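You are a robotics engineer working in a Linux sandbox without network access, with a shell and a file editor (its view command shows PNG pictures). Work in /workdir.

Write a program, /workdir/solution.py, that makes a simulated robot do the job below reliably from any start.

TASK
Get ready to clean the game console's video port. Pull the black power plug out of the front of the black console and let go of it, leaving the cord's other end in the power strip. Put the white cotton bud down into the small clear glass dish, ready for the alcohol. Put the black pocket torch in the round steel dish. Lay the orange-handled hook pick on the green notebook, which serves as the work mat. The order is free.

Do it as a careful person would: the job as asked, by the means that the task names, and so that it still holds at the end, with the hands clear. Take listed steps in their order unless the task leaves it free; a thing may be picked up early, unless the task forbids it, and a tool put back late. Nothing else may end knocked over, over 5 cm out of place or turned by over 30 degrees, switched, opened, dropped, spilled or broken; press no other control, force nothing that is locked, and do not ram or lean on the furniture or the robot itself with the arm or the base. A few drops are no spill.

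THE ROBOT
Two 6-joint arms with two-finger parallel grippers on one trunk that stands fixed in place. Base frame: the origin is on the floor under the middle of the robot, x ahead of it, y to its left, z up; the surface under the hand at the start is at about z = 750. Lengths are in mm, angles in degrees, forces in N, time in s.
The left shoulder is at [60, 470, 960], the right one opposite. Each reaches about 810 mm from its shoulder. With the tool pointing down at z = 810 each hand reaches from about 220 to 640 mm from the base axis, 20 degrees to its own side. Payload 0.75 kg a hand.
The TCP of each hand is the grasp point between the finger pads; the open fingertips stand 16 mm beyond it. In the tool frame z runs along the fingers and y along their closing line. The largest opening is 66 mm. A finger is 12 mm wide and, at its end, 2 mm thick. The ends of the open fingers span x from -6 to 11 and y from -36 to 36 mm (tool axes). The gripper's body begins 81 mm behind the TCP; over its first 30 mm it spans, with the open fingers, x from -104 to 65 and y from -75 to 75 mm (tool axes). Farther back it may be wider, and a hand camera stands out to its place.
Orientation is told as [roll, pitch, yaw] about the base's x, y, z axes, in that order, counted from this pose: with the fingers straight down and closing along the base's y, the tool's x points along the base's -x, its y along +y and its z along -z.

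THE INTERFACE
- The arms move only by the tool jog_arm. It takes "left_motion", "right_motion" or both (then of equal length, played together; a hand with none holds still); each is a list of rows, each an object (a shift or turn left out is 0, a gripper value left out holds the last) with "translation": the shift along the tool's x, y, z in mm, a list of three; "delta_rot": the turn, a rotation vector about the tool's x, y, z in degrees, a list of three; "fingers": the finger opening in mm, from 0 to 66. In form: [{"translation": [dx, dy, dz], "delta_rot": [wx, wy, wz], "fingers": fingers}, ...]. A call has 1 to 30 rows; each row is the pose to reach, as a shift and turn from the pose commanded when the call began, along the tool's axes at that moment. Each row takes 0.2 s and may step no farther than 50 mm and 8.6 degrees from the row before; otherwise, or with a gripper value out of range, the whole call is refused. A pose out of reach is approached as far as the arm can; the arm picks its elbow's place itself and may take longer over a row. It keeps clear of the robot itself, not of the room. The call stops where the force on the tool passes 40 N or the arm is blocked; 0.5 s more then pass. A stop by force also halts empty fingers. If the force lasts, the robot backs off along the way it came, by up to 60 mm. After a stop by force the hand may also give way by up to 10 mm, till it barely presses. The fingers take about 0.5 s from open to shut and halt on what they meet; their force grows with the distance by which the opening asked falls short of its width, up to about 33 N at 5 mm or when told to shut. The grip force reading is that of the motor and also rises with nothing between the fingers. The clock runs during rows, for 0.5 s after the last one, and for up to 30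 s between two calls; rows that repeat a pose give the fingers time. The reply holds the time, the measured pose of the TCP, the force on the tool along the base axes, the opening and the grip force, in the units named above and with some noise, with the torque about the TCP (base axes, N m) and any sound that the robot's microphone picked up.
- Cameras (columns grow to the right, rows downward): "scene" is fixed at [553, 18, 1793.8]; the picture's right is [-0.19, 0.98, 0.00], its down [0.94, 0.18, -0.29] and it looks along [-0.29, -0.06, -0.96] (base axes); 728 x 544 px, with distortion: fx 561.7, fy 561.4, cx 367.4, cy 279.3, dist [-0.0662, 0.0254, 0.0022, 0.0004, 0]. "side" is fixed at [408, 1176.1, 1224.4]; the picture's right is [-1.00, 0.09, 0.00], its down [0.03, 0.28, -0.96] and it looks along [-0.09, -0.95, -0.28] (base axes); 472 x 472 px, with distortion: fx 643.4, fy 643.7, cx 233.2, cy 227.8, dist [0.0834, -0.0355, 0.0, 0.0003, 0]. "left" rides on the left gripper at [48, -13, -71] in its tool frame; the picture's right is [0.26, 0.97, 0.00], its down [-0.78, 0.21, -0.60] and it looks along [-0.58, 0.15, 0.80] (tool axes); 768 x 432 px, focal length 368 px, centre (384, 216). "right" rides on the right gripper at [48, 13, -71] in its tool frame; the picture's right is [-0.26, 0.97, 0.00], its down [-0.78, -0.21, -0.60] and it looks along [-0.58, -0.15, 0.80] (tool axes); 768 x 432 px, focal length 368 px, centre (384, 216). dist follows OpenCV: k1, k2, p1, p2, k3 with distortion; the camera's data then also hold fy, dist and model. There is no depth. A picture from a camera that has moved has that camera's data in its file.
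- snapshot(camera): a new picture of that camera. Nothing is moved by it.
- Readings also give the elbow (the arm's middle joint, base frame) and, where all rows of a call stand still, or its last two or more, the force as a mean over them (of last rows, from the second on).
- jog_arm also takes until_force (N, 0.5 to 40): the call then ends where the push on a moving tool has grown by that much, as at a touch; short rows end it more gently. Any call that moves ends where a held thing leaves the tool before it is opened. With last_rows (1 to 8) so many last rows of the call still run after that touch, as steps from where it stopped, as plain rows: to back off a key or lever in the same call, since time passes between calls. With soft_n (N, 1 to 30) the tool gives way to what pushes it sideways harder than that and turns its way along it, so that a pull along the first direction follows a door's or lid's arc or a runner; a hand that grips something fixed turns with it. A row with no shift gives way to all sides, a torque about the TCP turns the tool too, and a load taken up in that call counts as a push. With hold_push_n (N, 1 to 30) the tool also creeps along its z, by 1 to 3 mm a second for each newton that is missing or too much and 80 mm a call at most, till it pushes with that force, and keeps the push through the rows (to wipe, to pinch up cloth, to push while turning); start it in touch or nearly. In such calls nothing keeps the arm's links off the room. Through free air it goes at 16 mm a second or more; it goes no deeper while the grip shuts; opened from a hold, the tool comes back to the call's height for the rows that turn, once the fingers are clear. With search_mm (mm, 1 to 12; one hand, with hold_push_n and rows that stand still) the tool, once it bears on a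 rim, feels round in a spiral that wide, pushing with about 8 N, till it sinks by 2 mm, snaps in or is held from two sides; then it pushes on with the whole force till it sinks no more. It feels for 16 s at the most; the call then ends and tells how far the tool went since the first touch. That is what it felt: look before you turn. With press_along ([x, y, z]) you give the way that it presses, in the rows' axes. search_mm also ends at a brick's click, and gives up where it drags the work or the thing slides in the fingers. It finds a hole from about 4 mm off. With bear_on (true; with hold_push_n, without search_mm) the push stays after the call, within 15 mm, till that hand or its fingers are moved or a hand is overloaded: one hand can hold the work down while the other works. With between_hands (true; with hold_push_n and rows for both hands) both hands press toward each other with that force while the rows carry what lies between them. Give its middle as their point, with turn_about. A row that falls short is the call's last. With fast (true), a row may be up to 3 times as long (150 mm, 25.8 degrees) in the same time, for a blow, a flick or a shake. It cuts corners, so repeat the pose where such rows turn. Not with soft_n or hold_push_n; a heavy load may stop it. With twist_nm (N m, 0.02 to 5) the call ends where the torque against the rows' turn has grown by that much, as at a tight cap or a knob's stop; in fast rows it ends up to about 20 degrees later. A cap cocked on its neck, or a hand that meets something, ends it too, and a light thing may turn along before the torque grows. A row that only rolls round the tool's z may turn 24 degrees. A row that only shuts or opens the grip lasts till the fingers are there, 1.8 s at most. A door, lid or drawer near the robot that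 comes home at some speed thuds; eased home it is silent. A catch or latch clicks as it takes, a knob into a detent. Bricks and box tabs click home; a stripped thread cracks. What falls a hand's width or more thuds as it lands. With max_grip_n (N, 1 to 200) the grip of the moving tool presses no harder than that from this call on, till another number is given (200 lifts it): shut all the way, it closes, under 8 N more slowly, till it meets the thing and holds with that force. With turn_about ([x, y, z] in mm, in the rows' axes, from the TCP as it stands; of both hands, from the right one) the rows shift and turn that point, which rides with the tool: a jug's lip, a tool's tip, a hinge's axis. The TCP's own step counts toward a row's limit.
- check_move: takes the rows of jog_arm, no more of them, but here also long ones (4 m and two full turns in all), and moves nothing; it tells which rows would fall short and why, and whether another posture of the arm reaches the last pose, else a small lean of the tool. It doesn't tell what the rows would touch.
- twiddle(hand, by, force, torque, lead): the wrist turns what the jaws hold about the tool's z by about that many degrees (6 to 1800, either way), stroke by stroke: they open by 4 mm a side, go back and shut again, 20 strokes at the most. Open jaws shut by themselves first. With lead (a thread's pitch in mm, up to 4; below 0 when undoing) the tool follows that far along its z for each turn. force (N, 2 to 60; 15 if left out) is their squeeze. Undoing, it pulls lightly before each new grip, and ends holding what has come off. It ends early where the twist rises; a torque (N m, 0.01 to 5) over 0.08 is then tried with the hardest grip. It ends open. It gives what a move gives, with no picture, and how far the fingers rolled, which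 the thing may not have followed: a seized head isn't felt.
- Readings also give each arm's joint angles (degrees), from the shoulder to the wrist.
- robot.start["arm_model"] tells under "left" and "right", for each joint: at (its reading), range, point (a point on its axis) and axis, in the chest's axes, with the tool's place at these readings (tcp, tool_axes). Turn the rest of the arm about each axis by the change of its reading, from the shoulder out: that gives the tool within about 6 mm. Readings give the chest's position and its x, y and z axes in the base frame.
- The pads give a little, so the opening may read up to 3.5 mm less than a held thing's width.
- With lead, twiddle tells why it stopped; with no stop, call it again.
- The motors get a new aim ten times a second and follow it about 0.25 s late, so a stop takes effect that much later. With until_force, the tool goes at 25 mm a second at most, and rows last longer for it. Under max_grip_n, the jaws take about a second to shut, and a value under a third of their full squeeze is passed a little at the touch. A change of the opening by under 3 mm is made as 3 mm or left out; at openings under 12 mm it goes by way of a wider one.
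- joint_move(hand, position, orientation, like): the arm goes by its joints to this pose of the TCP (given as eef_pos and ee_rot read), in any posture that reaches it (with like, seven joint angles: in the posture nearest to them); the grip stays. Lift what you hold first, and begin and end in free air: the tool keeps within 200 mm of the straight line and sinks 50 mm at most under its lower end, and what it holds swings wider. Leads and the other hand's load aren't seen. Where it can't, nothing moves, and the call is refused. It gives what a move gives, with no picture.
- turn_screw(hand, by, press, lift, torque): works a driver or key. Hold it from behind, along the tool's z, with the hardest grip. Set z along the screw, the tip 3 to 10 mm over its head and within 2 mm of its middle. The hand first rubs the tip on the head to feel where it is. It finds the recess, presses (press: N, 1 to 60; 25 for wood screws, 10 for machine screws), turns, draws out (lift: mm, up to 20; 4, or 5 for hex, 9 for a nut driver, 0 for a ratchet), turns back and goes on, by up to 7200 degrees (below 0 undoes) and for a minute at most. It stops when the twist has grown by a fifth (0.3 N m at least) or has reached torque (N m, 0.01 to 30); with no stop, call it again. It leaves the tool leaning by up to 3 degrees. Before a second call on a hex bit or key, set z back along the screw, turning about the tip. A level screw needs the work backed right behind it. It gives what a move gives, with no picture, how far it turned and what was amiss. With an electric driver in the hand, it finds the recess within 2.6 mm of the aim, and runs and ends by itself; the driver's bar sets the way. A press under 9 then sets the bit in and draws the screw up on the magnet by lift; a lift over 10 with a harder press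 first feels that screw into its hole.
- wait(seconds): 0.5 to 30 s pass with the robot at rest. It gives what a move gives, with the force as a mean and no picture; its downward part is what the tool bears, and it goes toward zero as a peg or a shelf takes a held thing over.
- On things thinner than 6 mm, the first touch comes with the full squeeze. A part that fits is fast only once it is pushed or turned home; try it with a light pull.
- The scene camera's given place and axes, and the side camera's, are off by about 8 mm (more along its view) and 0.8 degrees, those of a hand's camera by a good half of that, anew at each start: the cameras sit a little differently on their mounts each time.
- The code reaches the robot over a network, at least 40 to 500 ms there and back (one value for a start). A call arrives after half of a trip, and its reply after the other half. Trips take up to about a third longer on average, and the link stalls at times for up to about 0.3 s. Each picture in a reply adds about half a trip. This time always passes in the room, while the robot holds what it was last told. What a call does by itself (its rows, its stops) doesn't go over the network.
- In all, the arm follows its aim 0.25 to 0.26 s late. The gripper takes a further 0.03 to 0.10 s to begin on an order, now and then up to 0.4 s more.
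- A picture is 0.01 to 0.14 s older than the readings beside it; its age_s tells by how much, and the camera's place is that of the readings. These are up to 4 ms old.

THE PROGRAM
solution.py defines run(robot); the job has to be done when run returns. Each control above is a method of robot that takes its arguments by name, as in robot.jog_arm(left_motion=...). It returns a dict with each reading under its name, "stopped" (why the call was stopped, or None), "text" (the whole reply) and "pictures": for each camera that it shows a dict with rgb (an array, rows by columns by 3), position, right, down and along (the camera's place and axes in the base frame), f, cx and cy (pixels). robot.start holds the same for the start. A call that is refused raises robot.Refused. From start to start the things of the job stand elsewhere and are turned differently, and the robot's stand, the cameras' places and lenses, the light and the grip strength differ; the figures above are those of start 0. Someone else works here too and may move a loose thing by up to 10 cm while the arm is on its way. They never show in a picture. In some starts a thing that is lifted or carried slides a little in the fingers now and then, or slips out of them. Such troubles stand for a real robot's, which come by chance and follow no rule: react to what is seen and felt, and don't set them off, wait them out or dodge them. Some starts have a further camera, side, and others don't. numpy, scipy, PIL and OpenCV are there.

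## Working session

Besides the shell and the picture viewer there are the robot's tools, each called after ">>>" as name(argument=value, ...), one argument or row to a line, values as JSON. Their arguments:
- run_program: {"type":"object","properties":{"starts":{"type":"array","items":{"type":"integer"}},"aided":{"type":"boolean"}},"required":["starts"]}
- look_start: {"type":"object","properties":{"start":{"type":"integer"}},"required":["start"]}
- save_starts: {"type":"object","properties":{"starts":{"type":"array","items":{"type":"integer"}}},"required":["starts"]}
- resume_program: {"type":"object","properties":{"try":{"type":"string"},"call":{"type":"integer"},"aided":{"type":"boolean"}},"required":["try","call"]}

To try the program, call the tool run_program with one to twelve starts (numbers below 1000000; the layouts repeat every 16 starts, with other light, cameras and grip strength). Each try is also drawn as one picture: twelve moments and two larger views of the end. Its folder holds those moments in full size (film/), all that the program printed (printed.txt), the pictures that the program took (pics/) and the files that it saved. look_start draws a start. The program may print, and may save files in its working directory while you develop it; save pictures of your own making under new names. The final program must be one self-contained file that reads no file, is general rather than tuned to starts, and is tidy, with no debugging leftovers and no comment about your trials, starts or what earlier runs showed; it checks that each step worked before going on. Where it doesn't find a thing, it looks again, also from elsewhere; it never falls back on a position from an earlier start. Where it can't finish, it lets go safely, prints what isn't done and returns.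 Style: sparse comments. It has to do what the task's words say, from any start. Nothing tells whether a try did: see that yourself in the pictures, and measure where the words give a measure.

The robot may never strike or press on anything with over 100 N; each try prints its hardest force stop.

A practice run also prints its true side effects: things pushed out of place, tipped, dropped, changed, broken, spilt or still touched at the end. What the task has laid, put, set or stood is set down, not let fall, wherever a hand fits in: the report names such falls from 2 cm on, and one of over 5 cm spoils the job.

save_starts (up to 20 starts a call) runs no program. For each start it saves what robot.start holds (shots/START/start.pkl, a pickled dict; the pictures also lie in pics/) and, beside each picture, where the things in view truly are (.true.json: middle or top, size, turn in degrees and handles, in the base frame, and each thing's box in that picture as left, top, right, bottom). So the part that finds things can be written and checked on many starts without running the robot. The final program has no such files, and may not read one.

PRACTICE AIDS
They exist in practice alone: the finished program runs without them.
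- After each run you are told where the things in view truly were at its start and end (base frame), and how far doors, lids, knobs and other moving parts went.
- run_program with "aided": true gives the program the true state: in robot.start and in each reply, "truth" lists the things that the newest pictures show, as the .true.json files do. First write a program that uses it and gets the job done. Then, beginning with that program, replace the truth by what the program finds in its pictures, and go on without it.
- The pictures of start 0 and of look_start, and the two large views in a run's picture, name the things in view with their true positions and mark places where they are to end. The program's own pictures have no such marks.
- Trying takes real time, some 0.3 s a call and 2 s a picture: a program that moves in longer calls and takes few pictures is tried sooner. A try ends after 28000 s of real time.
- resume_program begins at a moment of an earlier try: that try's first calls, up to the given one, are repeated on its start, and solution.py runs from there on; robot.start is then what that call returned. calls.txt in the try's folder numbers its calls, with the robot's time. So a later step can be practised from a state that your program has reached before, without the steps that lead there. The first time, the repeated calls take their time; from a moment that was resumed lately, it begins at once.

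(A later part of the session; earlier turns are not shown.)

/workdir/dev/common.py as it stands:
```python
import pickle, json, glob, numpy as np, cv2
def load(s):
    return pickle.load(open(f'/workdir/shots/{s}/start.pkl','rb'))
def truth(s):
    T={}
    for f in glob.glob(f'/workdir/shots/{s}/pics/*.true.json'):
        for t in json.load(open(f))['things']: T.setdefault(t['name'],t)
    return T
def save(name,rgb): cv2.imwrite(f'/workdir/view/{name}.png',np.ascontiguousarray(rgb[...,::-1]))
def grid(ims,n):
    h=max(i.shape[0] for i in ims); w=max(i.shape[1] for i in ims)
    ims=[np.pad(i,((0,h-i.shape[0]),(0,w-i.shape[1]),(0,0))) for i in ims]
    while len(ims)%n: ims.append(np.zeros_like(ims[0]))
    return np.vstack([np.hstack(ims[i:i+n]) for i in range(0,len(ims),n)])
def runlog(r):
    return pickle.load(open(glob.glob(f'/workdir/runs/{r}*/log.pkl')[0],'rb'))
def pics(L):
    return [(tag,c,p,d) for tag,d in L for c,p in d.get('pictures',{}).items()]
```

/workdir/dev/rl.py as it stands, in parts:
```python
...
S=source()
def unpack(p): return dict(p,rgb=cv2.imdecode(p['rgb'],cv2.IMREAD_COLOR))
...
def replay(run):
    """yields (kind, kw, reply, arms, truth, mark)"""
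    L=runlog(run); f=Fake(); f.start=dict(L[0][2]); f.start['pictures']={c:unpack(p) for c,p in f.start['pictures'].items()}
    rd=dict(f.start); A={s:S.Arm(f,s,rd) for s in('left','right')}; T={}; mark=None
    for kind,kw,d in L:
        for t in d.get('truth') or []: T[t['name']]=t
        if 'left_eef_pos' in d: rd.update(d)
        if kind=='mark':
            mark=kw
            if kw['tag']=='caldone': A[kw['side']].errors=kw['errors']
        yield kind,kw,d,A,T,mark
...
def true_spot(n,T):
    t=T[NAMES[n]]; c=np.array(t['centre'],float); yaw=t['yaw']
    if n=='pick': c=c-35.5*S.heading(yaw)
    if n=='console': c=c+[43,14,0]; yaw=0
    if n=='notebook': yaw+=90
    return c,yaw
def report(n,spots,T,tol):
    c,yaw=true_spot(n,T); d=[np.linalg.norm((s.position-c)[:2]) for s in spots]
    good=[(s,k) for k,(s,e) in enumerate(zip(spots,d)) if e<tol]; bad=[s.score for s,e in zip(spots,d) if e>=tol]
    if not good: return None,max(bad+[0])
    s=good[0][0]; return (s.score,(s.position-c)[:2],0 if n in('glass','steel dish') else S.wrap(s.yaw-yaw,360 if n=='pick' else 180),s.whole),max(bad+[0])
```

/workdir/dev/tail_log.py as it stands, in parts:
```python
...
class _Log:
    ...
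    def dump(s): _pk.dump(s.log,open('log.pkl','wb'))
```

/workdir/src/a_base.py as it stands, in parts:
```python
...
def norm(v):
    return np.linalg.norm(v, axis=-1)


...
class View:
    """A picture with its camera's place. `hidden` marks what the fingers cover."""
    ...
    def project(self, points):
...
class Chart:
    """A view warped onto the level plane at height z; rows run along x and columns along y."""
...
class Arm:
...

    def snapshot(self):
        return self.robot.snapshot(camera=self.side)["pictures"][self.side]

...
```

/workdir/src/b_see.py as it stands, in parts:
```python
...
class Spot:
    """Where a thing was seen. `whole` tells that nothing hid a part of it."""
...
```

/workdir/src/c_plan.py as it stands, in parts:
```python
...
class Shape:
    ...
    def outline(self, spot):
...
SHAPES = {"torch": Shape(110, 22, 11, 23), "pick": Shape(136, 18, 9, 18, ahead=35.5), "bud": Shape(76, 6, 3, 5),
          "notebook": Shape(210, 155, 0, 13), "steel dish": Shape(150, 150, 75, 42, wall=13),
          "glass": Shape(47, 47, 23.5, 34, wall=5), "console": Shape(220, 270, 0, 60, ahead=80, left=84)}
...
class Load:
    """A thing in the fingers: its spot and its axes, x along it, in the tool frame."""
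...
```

```bash
cd /workdir/dev; cat > mkset.py <<'E'
from rl import *
os.makedirs('/workdir/set',exist_ok=True)
for d0 in sorted(glob.glob('/workdir/runs/*/log.pkl')):
    run=d0.split('/')[-2]; out=f'/workdir/set/{run}.pkl'
    if os.path.exists(out) or int(run[:3])<6 or not runlog(run)[0][2].get('truth'): continue
    items=[]; n=0; last=None
    for kind,kw,d,A,T,mark in replay(run):
        n+=kind not in('mark','start')
        if kind=='snapshot': 
            last=(n,kw['camera'],d['pictures'][kw['camera']],dict(T),{t['name'] for t in d.get('truth') or []})
            if kw['camera']=='scene': items.append(dict(run=run,n=n,side='scene',pic=last[2],T=dict(T),table=750.,name=None,load=None,hidden=None))
        if kind=='mark' and kw['tag']=='looked':
            a=A[kw['side']]; a.load=kw['load'] and S.Load(**kw['load']); a.opening=kw['width']
            v=a.view(unpack(last[2]))
            items.append(dict(run=run,n=last[0],side=a.side,pic=last[2],T=last[3],table=kw['table'],name=kw['name'],guess=kw['guess'],load=kw['load'] and kw['load']['name'],position=v.position,axes=v.axes,hidden=cv2.imencode('.png',v.hidden)[1]))
            a.load=None
    pickle.dump(items,open(out,'wb')); print(run,len(items))
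E
python3 mkset.py
cat > ds.py <<'E'
from rl import *
def items(pat='*'):
    for f in sorted(glob.glob(f'/workdir/set/{pat}.pkl')):
        yield from pickle.load(open(f,'rb'))
def view(it):
    if it['side']=='scene': return S.View(unpack(it['pic']))
    v=S.View(unpack(it['pic']),it['position'],it['axes']); v.hidden=cv2.imdecode(it['hidden'],cv2.IMREAD_UNCHANGED); return v
def tag(it): return '%s:%d'%(it['run'].replace('_start','s'),it['n'])
def seen(v,n,T,shape=None):
    c,yaw=true_spot(n,T); o=(shape or (S.CONSOLE_CORNER if n=='console' else S.SHAPES[n])).outline(S.Spot(c+[5,0,0],yaw)); p=np.rint(v.project(o)).astype(int); h,w=v.hidden.shape
    ok=(p[:,0]>=0)&(p[:,0]<w)&(p[:,1]>=0)&(p[:,1]<h)&((o-v.position)@v.axes[:,2]>0)
    return (ok&(v.hidden[p[:,1].clip(0,h-1),p[:,0].clip(0,w-1)]==0)).mean()
def crop(v,c,r=60,z=None,size=240,text=''):
    ch=S.Chart(v,c[2] if z is None else z,np.array(c)-r,np.array(c)+r,2*r/size); im=np.uint8(ch.rgb[:size,:size]*(0.6+0.4*ch.valid[:size,:size,None])); im=np.ascontiguousarray(im)
    cv2.putText(im,text,(2,12),0,0.4,(255,0,0),1); return im
E
python3 - <<'E'
from ds import *
a=[];b=[]
for it in items('008*'):
    if it['side']=='scene': continue
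    T=it['T']
    if it['name']=='torch' and np.linalg.norm(np.array(T['pocket torch']['centre'])-T['steel parts dish']['centre'])<20 and len(a)<12:
        a.append(crop(view(it),np.array(T['pocket torch']['centre'])+[6,0,0],90,text=tag(it)))
    if it['name']=='console' and T['console power plug']['centre'][2]<778 and len(b)<6 and it['n']%3==0:
        v=view(it); c=np.array(T['console power button']['centre'])-[30,0,0]
        if 0<v.project(c)[1]<300 and 100<v.project(c)[0]<660 and not v.hidden[int(v.project(c)[1]),int(v.project(c)[0])]: b.append(crop(v,c,100,text=tag(it)))
save('m',grid(a+b,6))
E
```

```text
006_start0 45
007_start0 17
008_start17 79
008_start18 122
008_start19 83
008_start21 165
```

View /workdir/view/m.png

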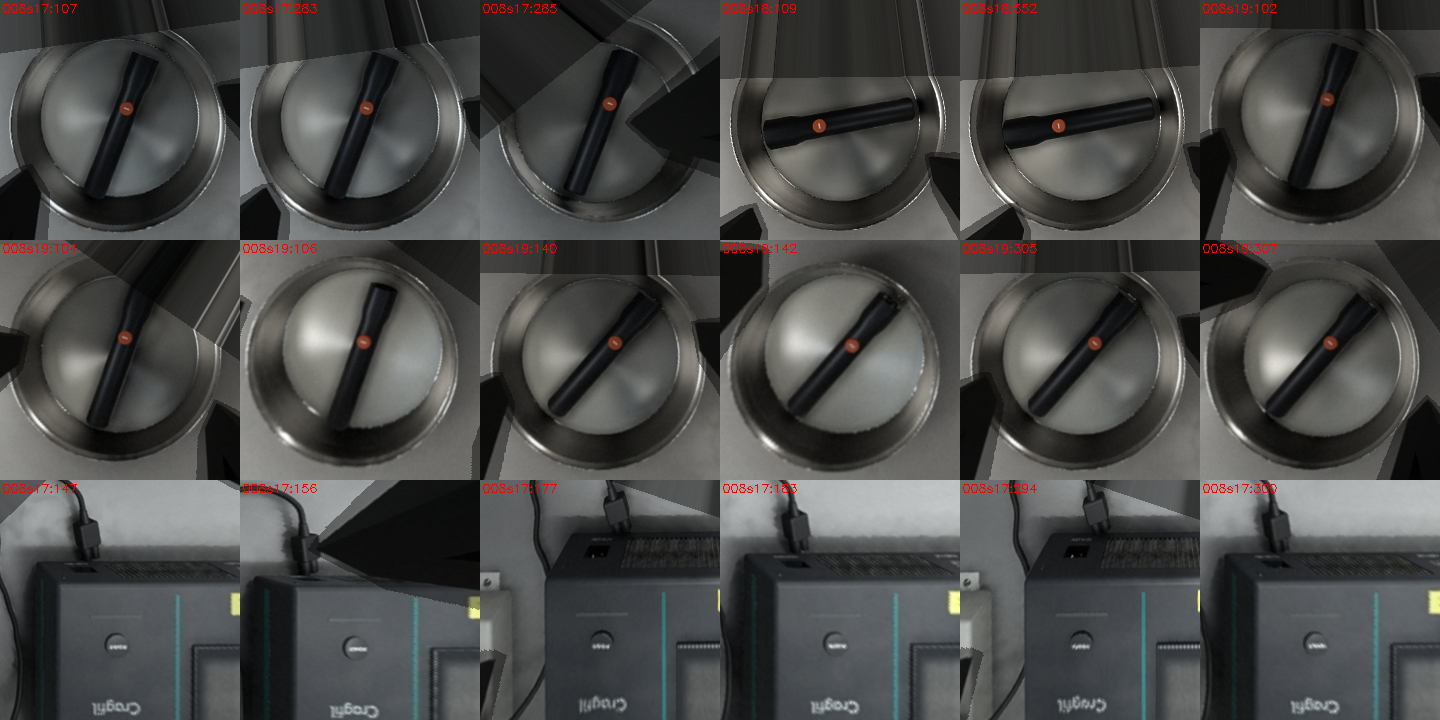

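```bash
cd /workdir; wc -l src/*.py; cat src/a_base.py
```

```text
  457 src/a_base.py
  247 src/b_see.py
  221 src/c_plan.py
  382 src/d_job.py
 1307 total
"""Unplug the console and put the torch, the hook pick and the cotton bud in their places.

Each arm first calibrates its joints and its camera from pictures. Things are found in pictures
warped onto level planes, looked at again from close by, and checked after every step.
Lengths are in mm and angles in degrees.
"""
from dataclasses import dataclass, replace
from itertools import product

import cv2
import numpy as np
from scipy.optimize import least_squares
from scipy.spatial.transform import Rotation

TABLE = 750.0
UP = np.array([0.0, 0.0, 1.0])
FINGERS_DOWN = np.diag([-1.0, 1.0, -1.0])
WRIST_TO_TOOL = np.array([[0.0, 0.0, 1.0], [0.0, 1.0, 0.0], [-1.0, 0.0, 0.0]])
OPEN = 66.0
TIP = 16.0
TIP_CORNER = 6.0

# Joints: waist, shoulder, elbow, forearm roll, wrist pitch, wrist roll.
JOINT_LOW = np.array([-110.0, -150.0, 16.0, -110.0, 12.0, -168.0])
JOINT_HIGH = np.array([110.0, -14.0, 155.0, 110.0, 120.0, 168.0])
# How far the command has to lead a joint against its friction, backward and forward.
LEADS = np.array([[-0.15, -1.8, -0.6, -0.25, -0.3, -0.2], [0.15, -0.15, 0.2, 0.25, 0.1, 0.2]])
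LEAD_SPREAD = np.array([0.3, 1.4, 0.8, 0.3, 0.3, 0.3])


class Trouble(Exception):
    """A step went wrong and has to be begun anew."""


class Missing(Trouble):
    """A thing was looked for all over the table and not found."""


# ---------------------------------------------------------------- geometry

def norm(v):
    return np.linalg.norm(v, axis=-1)


def unit(v):
    return v / norm(v)[..., None]


def euler(order, angles):
    return Rotation.from_euler(order, angles, degrees=True).as_matrix()


def turn(vector):
    return Rotation.from_rotvec(vector, degrees=True).as_matrix()


def turn_vector(matrix):
    return Rotation.from_matrix(matrix).as_rotvec(degrees=True)


def heading(yaw):
    return np.array([np.cos(np.radians(yaw)), np.sin(np.radians(yaw)), 0.0])


def yaw_of(v):
    return float(np.degrees(np.arctan2(v[1], v[0])))


def wrap(angle, period=360.0):
    return (angle + period / 2) % period - period / 2


def attitude(yaw, tilt=0.0):
    """Tool axes with the fingers leaning toward `yaw` by `tilt` and closing level, across it."""
    return euler("ZY", [yaw, -tilt]) @ FINGERS_DOWN


def hull_points(xs, ys, zs):
    return np.array([[x, y, z] for x in xs for y in ys for z in zs], float)


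def finger_section(gap, side, z):
    """Corners of one finger's cross-section at tool height z."""
    back = TIP - z
    half, thick = 6.0 + 0.3 * back, 2.5 + 0.33 * back
    return hull_points((-half, half), (side * gap / 2, side * (gap / 2 + thick)), (z,))


# ---------------------------------------------------------------- cameras

class View:
    """A picture with its camera's place. `hidden` marks what the fingers cover."""

    def __init__(self, picture, position=None, axes=None):
        self.rgb = np.ascontiguousarray(picture["rgb"])
        given = np.array([picture["right"], picture["down"], picture["along"]], float).T
        self.axes = Rotation.from_matrix(given).as_matrix() if axes is None else axes
        self.position = np.array(picture["position"], float) if position is None else position
        self.focal = np.array([picture["f"], picture.get("fy", picture["f"])], float)
        self.centre = np.array([picture["cx"], picture["cy"]], float) - 0.5
        dist = picture.get("dist")
        self.dist = np.zeros(5) if dist is None else np.array(dist, float)
        self.hidden = np.zeros(self.rgb.shape[:2], np.uint8)

    def project(self, points):
        local = (points - self.position) @ self.axes
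        x, y = np.moveaxis(local[..., :2] / np.maximum(local[..., 2:], 1e-3), -1, 0)
        k1, k2, p1, p2, k3 = self.dist
        r = np.minimum(x * x + y * y, 2.0)
        gain = 1 + r * (k1 + r * (k2 + r * k3))
        u = x * gain + 2 * p1 * x * y + p2 * (r + 2 * x * x)
        v = y * gain + 2 * p2 * x * y + p1 * (r + 2 * y * y)
        return np.stack([u, v], -1) * self.focal + self.centre

    def rays(self, pixels):
        flat = (np.asarray(pixels, float) - self.centre) / self.focal
        return unit(np.concatenate([flat, np.ones_like(flat[..., :1])], -1) @ self.axes.T)


class Chart:
    """A view warped onto the level plane at height z; rows run along x and columns along y."""

    def __init__(self, view, z, low, high, step):
        self.low, self.z, self.step = np.array(low[:2], float), z, step
        xs, ys = (np.arange(a, b, step) for a, b in zip(self.low, high[:2]))
        points = np.stack([*np.meshgrid(xs, ys, indexing="ij"), np.full((len(xs), len(ys)), z)], -1)
        pixels = np.clip(view.project(points), -50, 5000).astype(np.float32)
        rays = points - view.position
        distance = norm(rays)
        steep = -rays[..., 2] / distance
        self.rgb = cv2.remap(view.rgb, pixels, None, cv2.INTER_LINEAR, borderMode=cv2.BORDER_REPLICATE).astype(np.float32)
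        self.gray = self.rgb.mean(2)
        self.valid = (cv2.remap(1 - view.hidden, pixels, None, cv2.INTER_NEAREST) > 0) & (steep > 0.25)

    def point(self, row, col):
        row, col = np.asarray(row, float), np.asarray(col, float)
        return np.stack([self.low[0] + row * self.step, self.low[1] + col * self.step, np.full(row.shape, self.z)], -1)


# ---------------------------------------------------------------- calibration

def fingertip_pixels(views, guesses):
    """The near corners of the open fingertips: the fingers are what stays dark in all views."""
    bright = np.sort([cv2.GaussianBlur(v.rgb.max(2), (0, 0), 0.8) for v in views], axis=0)[-2].astype(float)
    middle = np.mean(guesses, axis=0)
    found = []
    for guess in guesses:
        left, top = np.maximum(guess - 50, 0).astype(int)
        patch = bright[top:top + 100, left:left + 100]
        dark = patch < (np.percentile(patch, 2) + np.percentile(patch, 70)) / 2
        count, labels, stats, _ = cv2.connectedComponentsWithStats(dark.astype(np.uint8))
        rows, cols = np.nonzero(labels == 1 + np.argmax(stats[1:, cv2.CC_STAT_AREA]))
        inward = np.sign(middle[0] - guess[0]) * (1.0 if guess[1] < middle[1] else 0.6)
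        best = np.argsort(inward * cols - rows)[-3:]
        found.append([left + cols[best].mean(), top + rows[best].mean()])
    return np.array(found), bright


def feature_tracks(views):
    """Rows of (view, track, column, row) for spots that several views show."""
    sift = cv2.SIFT_create(contrastThreshold=0.012)
    places, spots, marks = [], [], []
    for view in views:
        chart = Chart(view, TABLE + 20, (180, view.position[1] - 450), (880, view.position[1] + 450), 0.9)
        gray = np.uint8(np.clip(150 * (chart.gray / np.median(chart.gray[chart.valid])) ** 0.7, 0, 255))
        keys = sift.detect(gray, cv2.erode(np.uint8(chart.valid), np.ones((7, 7), np.uint8)))
        keys = [cv2.KeyPoint(*k.pt, k.size, 0, k.response, k.octave) for k in {k.pt: k for k in keys}.values() if k.size < 16]
        keys, mark = sift.compute(gray, keys)
        places.append(chart.point(*(np.array([k.pt for k in keys]).reshape(-1, 2) - 0.25).T[::-1]))
        spots.append(view.project(places[-1]))
        marks.append(mark)
    parent = {}

    def root(node):
        while parent.setdefault(node, node) != node:
            node = parent[node]
        return node

    for i, view in enumerate(views):
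        for j in range(i):
            if min(len(spots[i]), len(spots[j])) < 10:
                continue
            near = np.uint8(norm(places[i][:, None] - places[j]) < 70)
            best = cv2.BFMatcher().knnMatch(marks[i], marks[j], k=2, mask=near)
            pairs = np.array([(m[0].queryIdx, m[0].trainIdx) for m in best
                              if len(m) == 2 and m[0].distance < min(0.7 * m[1].distance, 250)], int).reshape(-1, 2)
            if len(pairs) < 12:
                continue
            flat = [(spots[k][pairs[:, n]] - view.centre) / view.focal for n, k in enumerate((i, j))]
            _, fits = cv2.findEssentialMat(*flat, np.eye(3), cv2.RANSAC, 0.999, 0.8 / view.focal[0])
            if fits is not None and fits.sum() >= 10:
                for a, b in pairs[fits.ravel() > 0]:
                    parent[root((i, a))] = root((j, b))
    groups = {}
    for node in list(parent):
        groups.setdefault(root(node), []).append(node)
    tracks = [g for g in groups.values() if len({i for i, _ in g}) == len(g)]
    return np.array([(i, t, *spots[i][k]) for t, g in enumerate(tracks) for i, k in g]).reshape(-1, 4)


def triangulate(origins, rays, track):
    """For each ray, the point nearest to all rays of its track."""
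    across = np.eye(3) - rays[:, :, None] * rays[:, None, :]
    lhs = np.tile(1e-9 * np.eye(3), (track.max() + 1, 1, 1))
    rhs = np.zeros((track.max() + 1, 3, 1))
    np.add.at(lhs, track, across)
    np.add.at(rhs, track, across @ origins[:, :, None])
    return np.linalg.solve(lhs, rhs)[track, :, 0]


# ---------------------------------------------------------------- arms

class Arm:
    """One arm. Poses are true ones: the joint offsets found by calibration are allowed for."""

    SPREAD = np.array([2.0, 0.4, 0.4, 4.0, 2.0, 2.5, 5.0, 5.0, 5.0, 0.5, 0.5, 0.5])

    def __init__(self, robot, side, readings):
        self.robot, self.side, self.readings = robot, side, readings
        self.sign = 1.0 if side == "left" else -1.0
        model = robot.start["arm_model"][side]
        points = np.array(model["point"] + [model["tcp"]], float)[[1, 3, 5, 7]]
        self.shoulder = points[0] + robot.start["chest position"]
        self.links = norm(np.diff(points, axis=0))
        position, axes = self.command = self.read_pose()
        camera = View(robot.start["pictures"][side])
        self.given_mount = axes.T @ (camera.position - position), axes.T @ camera.axes
        self.errors = np.zeros(12)
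        self.table = TABLE
        self.opening = self.gap
        self.in_step = False
        self.load = None
        self.leads = LEADS.copy()

    def forward(self, joints):
        upper = euler("ZY", joints[..., :2])
        fore = euler("ZY", np.stack([joints[..., 0], joints[..., 1] + joints[..., 2]], -1))
        hand = fore @ euler("XYX", joints[..., 3:])
        reach = self.links[0] * upper[..., 0] + self.links[1] * fore[..., 0] + self.links[2] * hand[..., 0]
        return self.shoulder + reach, hand @ WRIST_TO_TOOL

    def inverse(self, position, axes):
        """Joints with the elbow up; a pose out of reach gives a nearly straight elbow."""
        upper, fore, hand = self.links
        wrist = position - hand * axes[..., 2] - self.shoulder
        elbow = np.arccos(np.clip((norm(wrist) ** 2 - upper ** 2 - fore ** 2) / (2 * upper * fore), -1, 0.99))
        waist = np.arctan2(wrist[..., 1], wrist[..., 0])
        lift = -np.arctan2(wrist[..., 2], norm(wrist[..., :2]))
        lift = lift - np.arctan2(fore * np.sin(elbow), upper + fore * np.cos(elbow))
        forearm = euler("ZY", np.degrees(np.stack([waist, lift + elbow], -1)))
        m = np.swapaxes(forearm, -1, -2) @ axes @ WRIST_TO_TOOL.T
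        bend = np.arccos(np.clip(m[..., 0, 0], -1, 1))
        rolls = np.arctan2(m[..., 1, 0], -m[..., 2, 0]), np.arctan2(m[..., 0, 1], m[..., 0, 2])
        return np.degrees(np.stack([waist, lift, elbow, rolls[0], bend, rolls[1]], -1))

    def slack(self, position, axes):
        """Degrees left to the nearest joint limit; below zero the pose is out of reach."""
        joints = self.inverse(position, axes) - self.errors[:6]
        return np.minimum(joints - JOINT_LOW, JOINT_HIGH - joints).min(-1)

    def read_pose(self):
        rot = euler("xyz", self.readings[self.side + "_ee_rot"]) @ FINGERS_DOWN
        return np.array(self.readings[self.side + "_eef_pos"], float), rot

    @property
    def joints(self):
        return self.inverse(*self.read_pose()) + self.errors[:6]

    @property
    def pose(self):
        return self.forward(self.joints)

    @property
    def gap(self):
        return float(self.readings[self.side + "_finger_gap"])

    @property
    def width(self):
        """The gap that the fingers have, or will have after the next move."""
        return self.gap if self.load else self.opening

    def mount(self, errors):
        return self.given_mount[0] + errors[6:9], turn(errors[9:]) @ self.given_mount[1]

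    def jog(self, positions, axes, rest, **options):
        """Command these poses in turn. Returns why the arm was stopped, if it was."""
        poses = list(zip(positions, axes))
        poses += poses[-1:] * rest
        while poses:
            part, poses = poses[:20], poses[20:]
            origin, frame = self.command
            rows = [{"translation": (frame.T @ (p - origin)).tolist(), "delta_rot": turn_vector(frame.T @ r).tolist(),
                     "fingers": self.opening} for p, r in part]
            reply = self.robot.jog_arm(**{self.side + "_motion": rows}, **options)
            self.readings.update(reply)
            if reply["stopped"]:
                self.command, self.in_step = self.read_pose(), False
                return reply["stopped"]
            self.command = part[-1]
        return None

    def follow(self, path, speed, rest):
        """Run along a dense joint path, with the command leading each joint against its friction."""
        motors = path - self.errors[:6]
        lead = self.inverse(*self.command) - motors[0]
        low, high = np.minimum(self.leads[0], lead), np.maximum(self.leads[1], lead)
        commands = [motors[0] + lead]
        for before, after in zip(motors, motors[1:]):
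            lead = np.clip(lead + 5 * (after - before), low, high)
            commands.append(after + lead)
        positions, axes = self.forward(np.array(commands))
        turns = norm(turn_vector(np.swapaxes(axes[:-1], 1, 2) @ axes[1:]))
        effort = np.cumsum(np.r_[0, np.maximum(norm(np.diff(positions, axis=0)) / speed, turns / 6.5) + 1e-9])
        count = int(np.ceil(1.25 * effort[-1]))
        share = np.arange(1, count + 1) / count
        share = 0.5 * share + 0.5 * share ** 2 * (3 - 2 * share)
        rows = np.stack([np.interp(share * effort[-1], effort, c) for c in np.array(commands).T], -1)
        stopped = self.jog(*self.forward(rows), rest)
        if stopped:
            raise Trouble(f"the {self.side} arm was stopped: {stopped}")
        reached = self.inverse(*self.read_pose())
        for way, sign in enumerate((-1, 1)):
            went = (sign * (reached - motors[0]) > 0.3) & (sign * (motors[-1] - motors[-8]) > 0)
            self.leads[way, went] += 0.75 * (commands[-1] - reached - self.leads[way])[went]
        self.leads = np.clip(self.leads, LEADS - LEAD_SPREAD, LEADS + LEAD_SPREAD)

    def line(self, position, axes=None, speed=25.0, rest=1):
        start, frame = self.pose
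        share = np.linspace(0, 1, 40)[:, None]
        spin = np.zeros(3) if axes is None else turn_vector(frame.T @ axes)
        path = self.inverse(start + share * (position - start), frame @ turn(share * spin))
        self.follow(path, speed, rest)

    def swing(self, joints, speed=38.0, rest=1):
        self.follow(np.linspace(self.joints, joints, 60), speed, rest)

    def settle(self, position, axes, within=1.2, speed=25.0):
        """Go straight to a pose and correct until the readings agree."""
        for _ in range(5):
            self.line(position, axes, speed, rest=2)
            if norm(self.pose[0] - position) < within:
                break

    def shift(self, vector, rows=1, rest=1):
        """Move the command itself, whatever the arm makes of it."""
        position, axes = self.command
        stopped = self.jog([position + vector * (k + 1) / rows for k in range(rows)], [axes] * rows, rest)
        if stopped:
            raise Trouble(f"the {self.side} arm was stopped: {stopped}")

    def touch(self, position, axes, above=7.0, below=9.0, stages=((22, 20.0), (9, 8.0), (0, 5.0))):
        """Sink toward a pose till the arm stalls on something, and ease off. Returns how far above it that is."""
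        for height, speed in stages:
            self.line(position + (above + height) * UP, axes, speed, rest=2)
        lag = 0.0
        while True:
            before = self.pose[0][2]
            if before < position[2] - below:
                raise Trouble(f"the {self.side} hand found nothing under it")
            self.shift(-2 * UP)
            sunk = before - self.pose[0][2]
            lag = lag + 2 - sunk if sunk < 1.0 else 0.0
            if lag > 2.4:
                self.shift((lag - 1) * UP, rest=0)
                return self.pose[0][2] - position[2]

    def resync(self):
        """Make the commanded pose known again, which a stop leaves uncertain. Needs free air."""
        if self.in_step:
            return
        position, axes = self.read_pose()
        angles = Rotation.from_matrix(axes @ FINGERS_DOWN).as_euler("xyz", degrees=True)
        try:
            reply = self.robot.joint_move(hand=self.side, position=position.tolist(), orientation=angles.tolist(),
                                          like=self.readings[self.side + "_joint angles"])
        except self.robot.Refused:
            return
        self.readings.update(reply)
        self.command, self.in_step = (position, axes), not reply["stopped"]

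    def fingers(self, opening, rest=2):
        self.opening = float(opening)
        self.jog([self.command[0]], [self.command[1]], rest)

    def motor_joints(self, view):
        axes = view.axes @ self.given_mount[1].T
        return self.inverse(view.position - axes @ self.given_mount[0], axes)

    def snapshot(self):
        return self.robot.snapshot(camera=self.side)["pictures"][self.side]

    def points(self):
        """Points all over the hand and its load, in the tool frame."""
        return np.vstack([hand_points(self.width)] + ([self.load.corners()] if self.load else []))

    def own_view(self):
        """The hand's camera in the tool frame, with the fingers and their load marked as hidden."""
        view = View(self.robot.start["pictures"][self.side], *self.mount(self.errors))
        parts = [np.vstack([finger_section(self.width, side, z) for z in (TIP, -45.0)]) for side in (-1, 1)]
        parts += [hull_points((-12, 15), side * (self.width / 2 + np.array([6, 42])), (-29, -48)) for side in (-1, 1)]
        for corners in parts + ([self.load.corners()] if self.load else []):
            cv2.fillConvexPoly(view.hidden, cv2.convexHull(np.int32(np.clip(view.project(corners), -9000, 9000))), 1)
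        view.hidden = cv2.dilate(view.hidden, np.ones((11, 11), np.uint8))
        return view

    def view(self, picture):
        position, axes = self.forward(self.motor_joints(View(picture)) + self.errors[:6])
        own = self.own_view()
        view = View(picture, position + axes @ own.position, axes @ own.axes)
        view.hidden = own.hidden
        return view

    def look(self):
        return self.view(self.snapshot())

    def calibrate(self, pictures):
        """Fit joint offsets and camera mount to pictures taken with open fingers. True if they fit."""
        views = [View(p) for p in pictures]
        motors = np.array([self.motor_joints(v) for v in views])
        read_positions = self.forward(motors)[0]
        focal, centre = views[0].focal, views[0].centre
        corners = np.array([[TIP_CORNER, side * OPEN / 2, TIP] for side in (-1, 1)])

        def corner_pixels(errors):
            shift, spin = self.mount(errors)
            local = (corners - shift) @ spin
            return local[:, :2] / local[:, 2:] * focal + centre

        tips, bright = fingertip_pixels(views, corner_pixels(np.zeros(12)))
        for view in views:
            view.hidden = cv2.dilate(np.uint8(bright < 0.4 * np.percentile(bright, 75)), np.ones((9, 9), np.uint8))
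        seen = feature_tracks(views)

        def misfit(errors):
            positions, axes = self.forward(motors + errors[:6])
            shift, spin = self.mount(errors)
            index, flat = seen[:, 0].astype(int), (seen[:, 2:] - centre) / focal
            origins, frames = (positions + axes @ shift)[index], (axes @ spin)[index]
            rays = unit(np.einsum("nij,nj->ni", frames, np.c_[flat, np.ones(len(flat))]))
            points = triangulate(origins, rays, seen[:, 1].astype(int))
            local = np.einsum("nji,nj->ni", frames, points - origins)
            return (local[:, :2] / np.maximum(local[:, 2:], 20) - flat) * focal

        def residuals(errors, scale):
            off = misfit(errors).ravel() / scale
            drift = (self.forward(motors + errors[:6])[0] - read_positions).mean(0)
            return np.r_[1.5 * np.sign(off) * np.sqrt(np.log1p(off ** 2)), (corner_pixels(errors) - tips).ravel() / 0.5,
                         errors / self.SPREAD, drift / 4]

        errors = np.zeros(12)
        for scale, limit in ((5.0, 6.0), (1.5, 2.5), (0.7, 2.0)):
            if len(seen) < 60:
                return False
            errors = least_squares(residuals, errors, args=(scale,), x_scale=self.SPREAD, max_nfev=15).x
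            seen = seen[~np.isin(seen[:, 1], seen[norm(misfit(errors)) > limit, 1])]
        self.errors = errors
        return len(seen) >= 150 and np.median(norm(misfit(errors))) < 0.7
```

```bash
cd /workdir; cat src/b_see.py
```

```text
# ---------------------------------------------------------------- finding things

@dataclass
class Spot:
    """Where a thing was seen. `whole` tells that nothing hid a part of it."""
    position: np.ndarray
    yaw: float = 0.0
    score: float = 0.0
    whole: bool = True


def ramp(value, low, high):
    return np.clip((value - low) / (high - low), 0, 1).astype(np.float32)


def blur(chart, image, mm):
    return cv2.GaussianBlur(image, (0, 0), max(mm / chart.step, 0.5))


def correlate(image, kernel):
    return cv2.filter2D(np.float32(image), -1, np.float32(kernel), borderType=cv2.BORDER_CONSTANT)


def offsets(chart, radius):
    line = np.arange(-int(radius / chart.step), int(radius / chart.step) + 1) * chart.step
    return np.meshgrid(line, line, indexing="ij")


def peaks(chart, score, least, apart):
    score, found = score.copy(), []
    while len(found) < 4 and score.max() >= least:
        row, col = np.unravel_index(score.argmax(), score.shape)
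        found.append((row, col))
        cv2.circle(score, (int(col), int(row)), int(apart / chart.step), -9.0, -1)
    return found


def table_level(chart):
    """How bright the bare table is around each place."""
    usual = np.percentile(chart.gray[chart.valid], 70)
    stride = max(1, int(6 / chart.step))
    small = np.uint8(np.where(chart.valid, chart.gray, usual)[::stride, ::stride])
    return np.maximum(cv2.resize(cv2.medianBlur(small, 17), chart.gray.shape[::-1]), 0.45 * usual).astype(np.float32)


def bright_lines(chart, mm):
    """By what share each place is brighter than what lies within `mm` of it, and that ground."""
    gray = blur(chart, chart.gray, 0.7)
    size = 2 * int(mm / chart.step) + 1
    ground = cv2.morphologyEx(gray, cv2.MORPH_OPEN, cv2.getStructuringElement(cv2.MORPH_ELLIPSE, (size, size)))
    return (gray - ground) / (ground + 15), ground


def orange(chart):
    red, green, blue = np.moveaxis(chart.rgb, 2, 0)
    return ramp((red - np.maximum(green, blue)) / (red + 12), 0.22, 0.36)


def find_bars(chart, evidence, length, width, least, margin=8.0):
    """Bars of this size filled with evidence and clear of it all round, the best first."""
    evidence = evidence * chart.valid
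    inner = evidence + 0.35 * ~chart.valid
    x, y = offsets(chart, np.hypot(length, width) / 2 + 2 * margin)
    best, best_yaw = np.full(evidence.shape, -9, np.float32), np.zeros(evidence.shape)
    for yaw in np.arange(0, 180, np.clip(90 * width / length, 4, 10)):
        c, s, _ = heading(yaw)
        along, across = np.abs(x * c + y * s) - length / 2, np.abs(y * c - x * s) - width / 2
        inside = (along <= 0) & (across <= 0)
        flanks = (along <= 0) & (across > 3) & (across <= 3 + margin)
        ends = (along > 3) & (along <= 3 + margin) & (across <= 0)
        score = correlate(inner, inside / inside.sum()) - correlate(evidence, flanks / flanks.sum() + 0.5 * ends / ends.sum())
        best_yaw[score > best] = yaw
        best = np.maximum(best, score)
    return [trim_bar(chart, evidence, Spot(chart.point(*at), best_yaw[at], float(best[at])), length, width)
            for at in peaks(chart, best, least, 0.6 * length)]


def bar_frame(chart, spot):
    apart = chart.point(*np.indices(chart.gray.shape)) - spot.position
    return apart @ heading(spot.yaw), apart @ heading(spot.yaw + 90)


def trim_bar(chart, evidence, spot, length, width):
    """Centre a bar on its evidence, if all of it is in view."""
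    for _ in range(3):
        along, across = bar_frame(chart, spot)
        box = (np.abs(along) < length / 2 + 7) & (np.abs(across) < width / 2 + 3)
        core = box & (np.abs(along) < length / 2 + 3) & (np.abs(across) < max(0.35 * width, 2))
        spot.whole = bool(chart.valid[core].mean() > 0.985)
        along, across, weight = along[box], across[box], evidence[box] ** 2
        if (weight > 0.25).sum() < 10 or width > length / 2:
            break
        slope, shift = np.polyfit(along, across, 1, w=np.sqrt(weight))
        middle = np.mean(np.percentile(along[weight > 0.25], [1.5, 98.5])) if spot.whole else 0.0
        spot.position = spot.position + middle * heading(spot.yaw) + (shift + slope * middle) * heading(spot.yaw + 90)
        spot.yaw += np.degrees(np.arctan(slope))
    return spot


def ring_score(chart, radius, width):
    """For each centre, how well edges run along a circle round it, and the share of it in view."""
    gray = np.log(blur(chart, chart.gray, 0.4 * width) + 10)
    down, right = np.gradient(gray)
    power = down ** 2 + right ** 2
    valid = cv2.erode(np.uint8(chart.valid), np.ones((5, 5), np.uint8))
    gain = valid / (power + 3 * np.median(power[chart.valid]) + 1e-7)
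    x, y = offsets(chart, radius + 3 * width)
    ring = np.exp(-0.5 * ((np.hypot(x, y) - radius) / width) ** 2)
    ring, angle = ring / ring.sum(), 2 * np.arctan2(y, x)
    score = correlate((down ** 2 - right ** 2) * gain, ring * np.cos(angle)) + correlate(2 * down * right * gain, ring * np.sin(angle))
    share = correlate(valid, ring)
    return score / np.maximum(share, 0.7), share


def find_torch(view, low, high, z):
    chart = Chart(view, z + 10, low, high, 1.5)
    if chart.valid.sum() < 200:
        return []
    button = orange(chart) * chart.valid
    dark = ramp(chart.gray / table_level(chart), 0.52, 0.36)
    spots = find_bars(chart, np.maximum(dark, button), 110, 18, 0.5)
    for spot in spots:
        along, across = bar_frame(chart, spot)
        area = button[(np.abs(along) < 55) & (np.abs(across) < 10)].sum() * chart.step ** 2
        spot.score += 0.2 * (15 < area < 160) - (area > 300)
    return sorted((s for s in spots if s.score > 0.55), key=lambda s: -s.score)


def find_pick(view, low, high, z):
    """The pick's handle; the yaw points along the shaft, where the handle has its neck."""
    chart = Chart(view, z + 8.5, low, high, 1.0)
    evidence = orange(chart)
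    spots = find_bars(chart, evidence, 65, 15, 0.55)
    for spot in spots:
        along, across = bar_frame(chart, spot)
        ahead, behind = (evidence[(np.abs(along - at) < 7) & (np.abs(across) < 12)].sum() for at in (21, -21))
        spot.yaw += 180 * (ahead > behind)
    return spots


def find_bud(view, low, high, z):
    chart = Chart(view, z + 2.5, low, high, 1.0)
    if chart.valid.sum() < 200:
        return []
    lines, ground = bright_lines(chart, 4)
    level = table_level(chart)
    tint = (chart.rgb[..., 0] - chart.rgb[..., 2]) / (chart.gray + 10)
    white = ramp(np.abs(blur(chart, tint, 0.7) - np.median(tint[chart.valid])), 0.25, 0.15)
    evidence = ramp(lines, 0.025, 0.085) * ramp(ground / level, 0.55, 0.7) * ramp(chart.gray / level, 0.93, 1.03) * white
    return find_bars(chart, evidence, 75, 2.8, 0.45, margin=6.0)


def find_notebook(view, low, high, z):
    chart = Chart(view, z + 13, low, high, 3.0)
    red, green, blue = np.moveaxis(chart.rgb, 2, 0)
    evidence = ramp((green - np.maximum(red, blue)) / (green + 12), 0.07, 0.15)
    evidence = cv2.morphologyEx(evidence, cv2.MORPH_CLOSE, np.ones((7, 7), np.uint8))
    spots = find_bars(chart, evidence, 210, 148, 0.5)
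    for spot in spots:
        along, across = bar_frame(chart, spot)
        spot.whole = bool(chart.valid[(np.abs(along) < 110) & (np.abs(across) < 80)].mean() > 0.8)
    return spots


def find_steel_dish(view, low, high, z):
    rim, floor = (Chart(view, z + height, low, high, 1.0) for height in (41, 10))
    if min(rim.valid.sum(), floor.valid.sum()) < 200:
        return []
    score, share = ring_score(rim, 73.0, 1.6)
    score = score + 0.5 * ring_score(floor, 63.0, 2.0)[0]
    return [Spot(rim.point(*at), 0.0, float(score[at]), bool(share[at] > 0.6)) for at in peaks(rim, score, 0.45, 80)]


def find_glass(view, low, high, z):
    """The glass shows as a rim circle over a floor circle, and tints the table a little green."""
    coarse = view.position[2] - z > 600
    step, width = (1.0, 1.6) if coarse else (0.6, 0.9)
    rim, floor = (Chart(view, z + height, low, high, step) for height in (33.5, 4))
    if min(rim.valid.sum(), floor.valid.sum()) < 200:
        return []
    score, share = ring_score(rim, 22.8, width)
    score = score + 0.7 * ring_score(floor, 19.5, 1.3 * width)[0]
    distance = np.hypot(*offsets(rim, 40))
    disc, around = distance < 20, (distance > 30) & (distance < 40)
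    plain = ramp(rim.gray / table_level(rim), 0.55, 0.75) * ramp(np.ptp(rim.rgb, axis=2) / (rim.gray + 10), 0.45, 0.3)
    tint = np.log((rim.rgb[..., 1] + 10) / (rim.rgb[..., 0] + 10))
    weight = plain * rim.valid
    inside, outside = (correlate(tint * weight, k) / (correlate(weight, k) + 1) for k in (disc, around))
    score += 6 * np.clip(inside - outside, -0.02, 0.025) - correlate((1 - plain) * rim.valid, disc / disc.sum())
    return [Spot(rim.point(*at), 0.0, float(score[at]), bool(share[at] > 0.75)) for at in peaks(rim, score, 0.25, 30)]


def find_console(view, low, high, z):
    """The console's light bar, with the teal stripe to its left; the yaw points from front to back."""
    chart = Chart(view, z + 56, low, high, 0.8)
    if chart.valid.sum() < 200:
        return []
    red, green, blue = np.moveaxis(chart.rgb, 2, 0)
    lines = bright_lines(chart, 4)[0]
    light = ramp(lines, 0.25, 0.6) * ramp((red - blue) / (red + 12), 0.08, 0.2)
    teal = ramp((np.minimum(green, blue) - red) / (green + 12), 0.1, 0.22) * chart.valid
    spots = []
    for spot in find_bars(chart, light, 43, 3.5, 0.45, margin=6.0):
        spot.yaw = wrap(spot.yaw + 90, 180)
        along, across = bar_frame(chart, spot)
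        stripe = (teal > 0.5) & (along > -22) & (along < 180) & (np.abs(across - 52) < 6 + 0.06 * np.abs(along))
        if stripe.sum() > 60 and np.ptp(along[stripe]) > 50:
            spot.yaw += np.degrees(np.arctan(np.polyfit(along[stripe], across[stripe], 1)[0]))
            spots.append(spot)
    return spots


def leaning_bud(views, glass, z):
    """How well all views show a bud that stands on the glass's floor and leans on its rim."""
    x, y, yaws = np.array(list(product(range(-18, 19, 2), range(-18, 19, 2), np.radians(range(0, 360, 3))))).T
    feet, level = np.c_[x, y], np.c_[np.cos(yaws), np.sin(yaws)]
    along = (feet * level).sum(1)
    run = np.sqrt(np.maximum(along ** 2 + 22 ** 2 - x ** 2 - y ** 2, 0)) - along
    keep = (norm(feet) < 19) & (run > 15)
    feet, ways = np.c_[feet, 0 * x + 8][keep], unit(np.c_[level * run[:, None], 0 * x + 28][keep])
    points = np.r_[glass[:2], z] + feet[:, None] + ways[:, None] * np.linspace(4, 68, 17)[:, None]
    scores = []
    for view in views:
        gray = cv2.GaussianBlur(view.rgb.mean(2).astype(np.float32), (0, 0), 1.5)
        ground = cv2.morphologyEx(gray, cv2.MORPH_OPEN, cv2.getStructuringElement(cv2.MORPH_ELLIPSE, (19, 19)))
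        evidence = cv2.dilate(ramp((gray - ground) / (ground + 15), 0.03, 0.1), np.ones((3, 3), np.uint8)) * (1 - view.hidden)
        scores.append(cv2.remap(evidence, view.project(points).astype(np.float32), None, cv2.INTER_LINEAR).mean(1))
    return float(np.min(scores, axis=0).max())


def stick_in_fingers(view):
    """How clearly a picture, with its camera in the tool frame, shows a thin stick running out of the shut fingers."""
    along = np.linspace(13, 33, 60)[:, None]
    gray = np.log(cv2.GaussianBlur(view.rgb.mean(2).astype(np.float32), (0, 0), 1.0) + 15)
    best = 0.0
    for slope in np.linspace(-0.15, 0.15, 21):
        across = np.linspace(-5, 5, 41) + slope * along
        points = np.stack([along + 0 * across, across, 0 * across + TIP - 2.5], -1)
        profile = np.median(cv2.remap(gray, view.project(points).astype(np.float32), None, cv2.INTER_LINEAR), axis=0)
        best = max(best, np.abs(2 * profile[8:-8] - profile[:-16] - profile[16:]).max() / 2 - np.abs(profile[0] - profile[-1]) / 2)
    return best


FINDERS = {"torch": find_torch, "pick": find_pick, "bud": find_bud, "notebook": find_notebook,
           "steel dish": find_steel_dish, "glass": find_glass, "console": find_console}
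```

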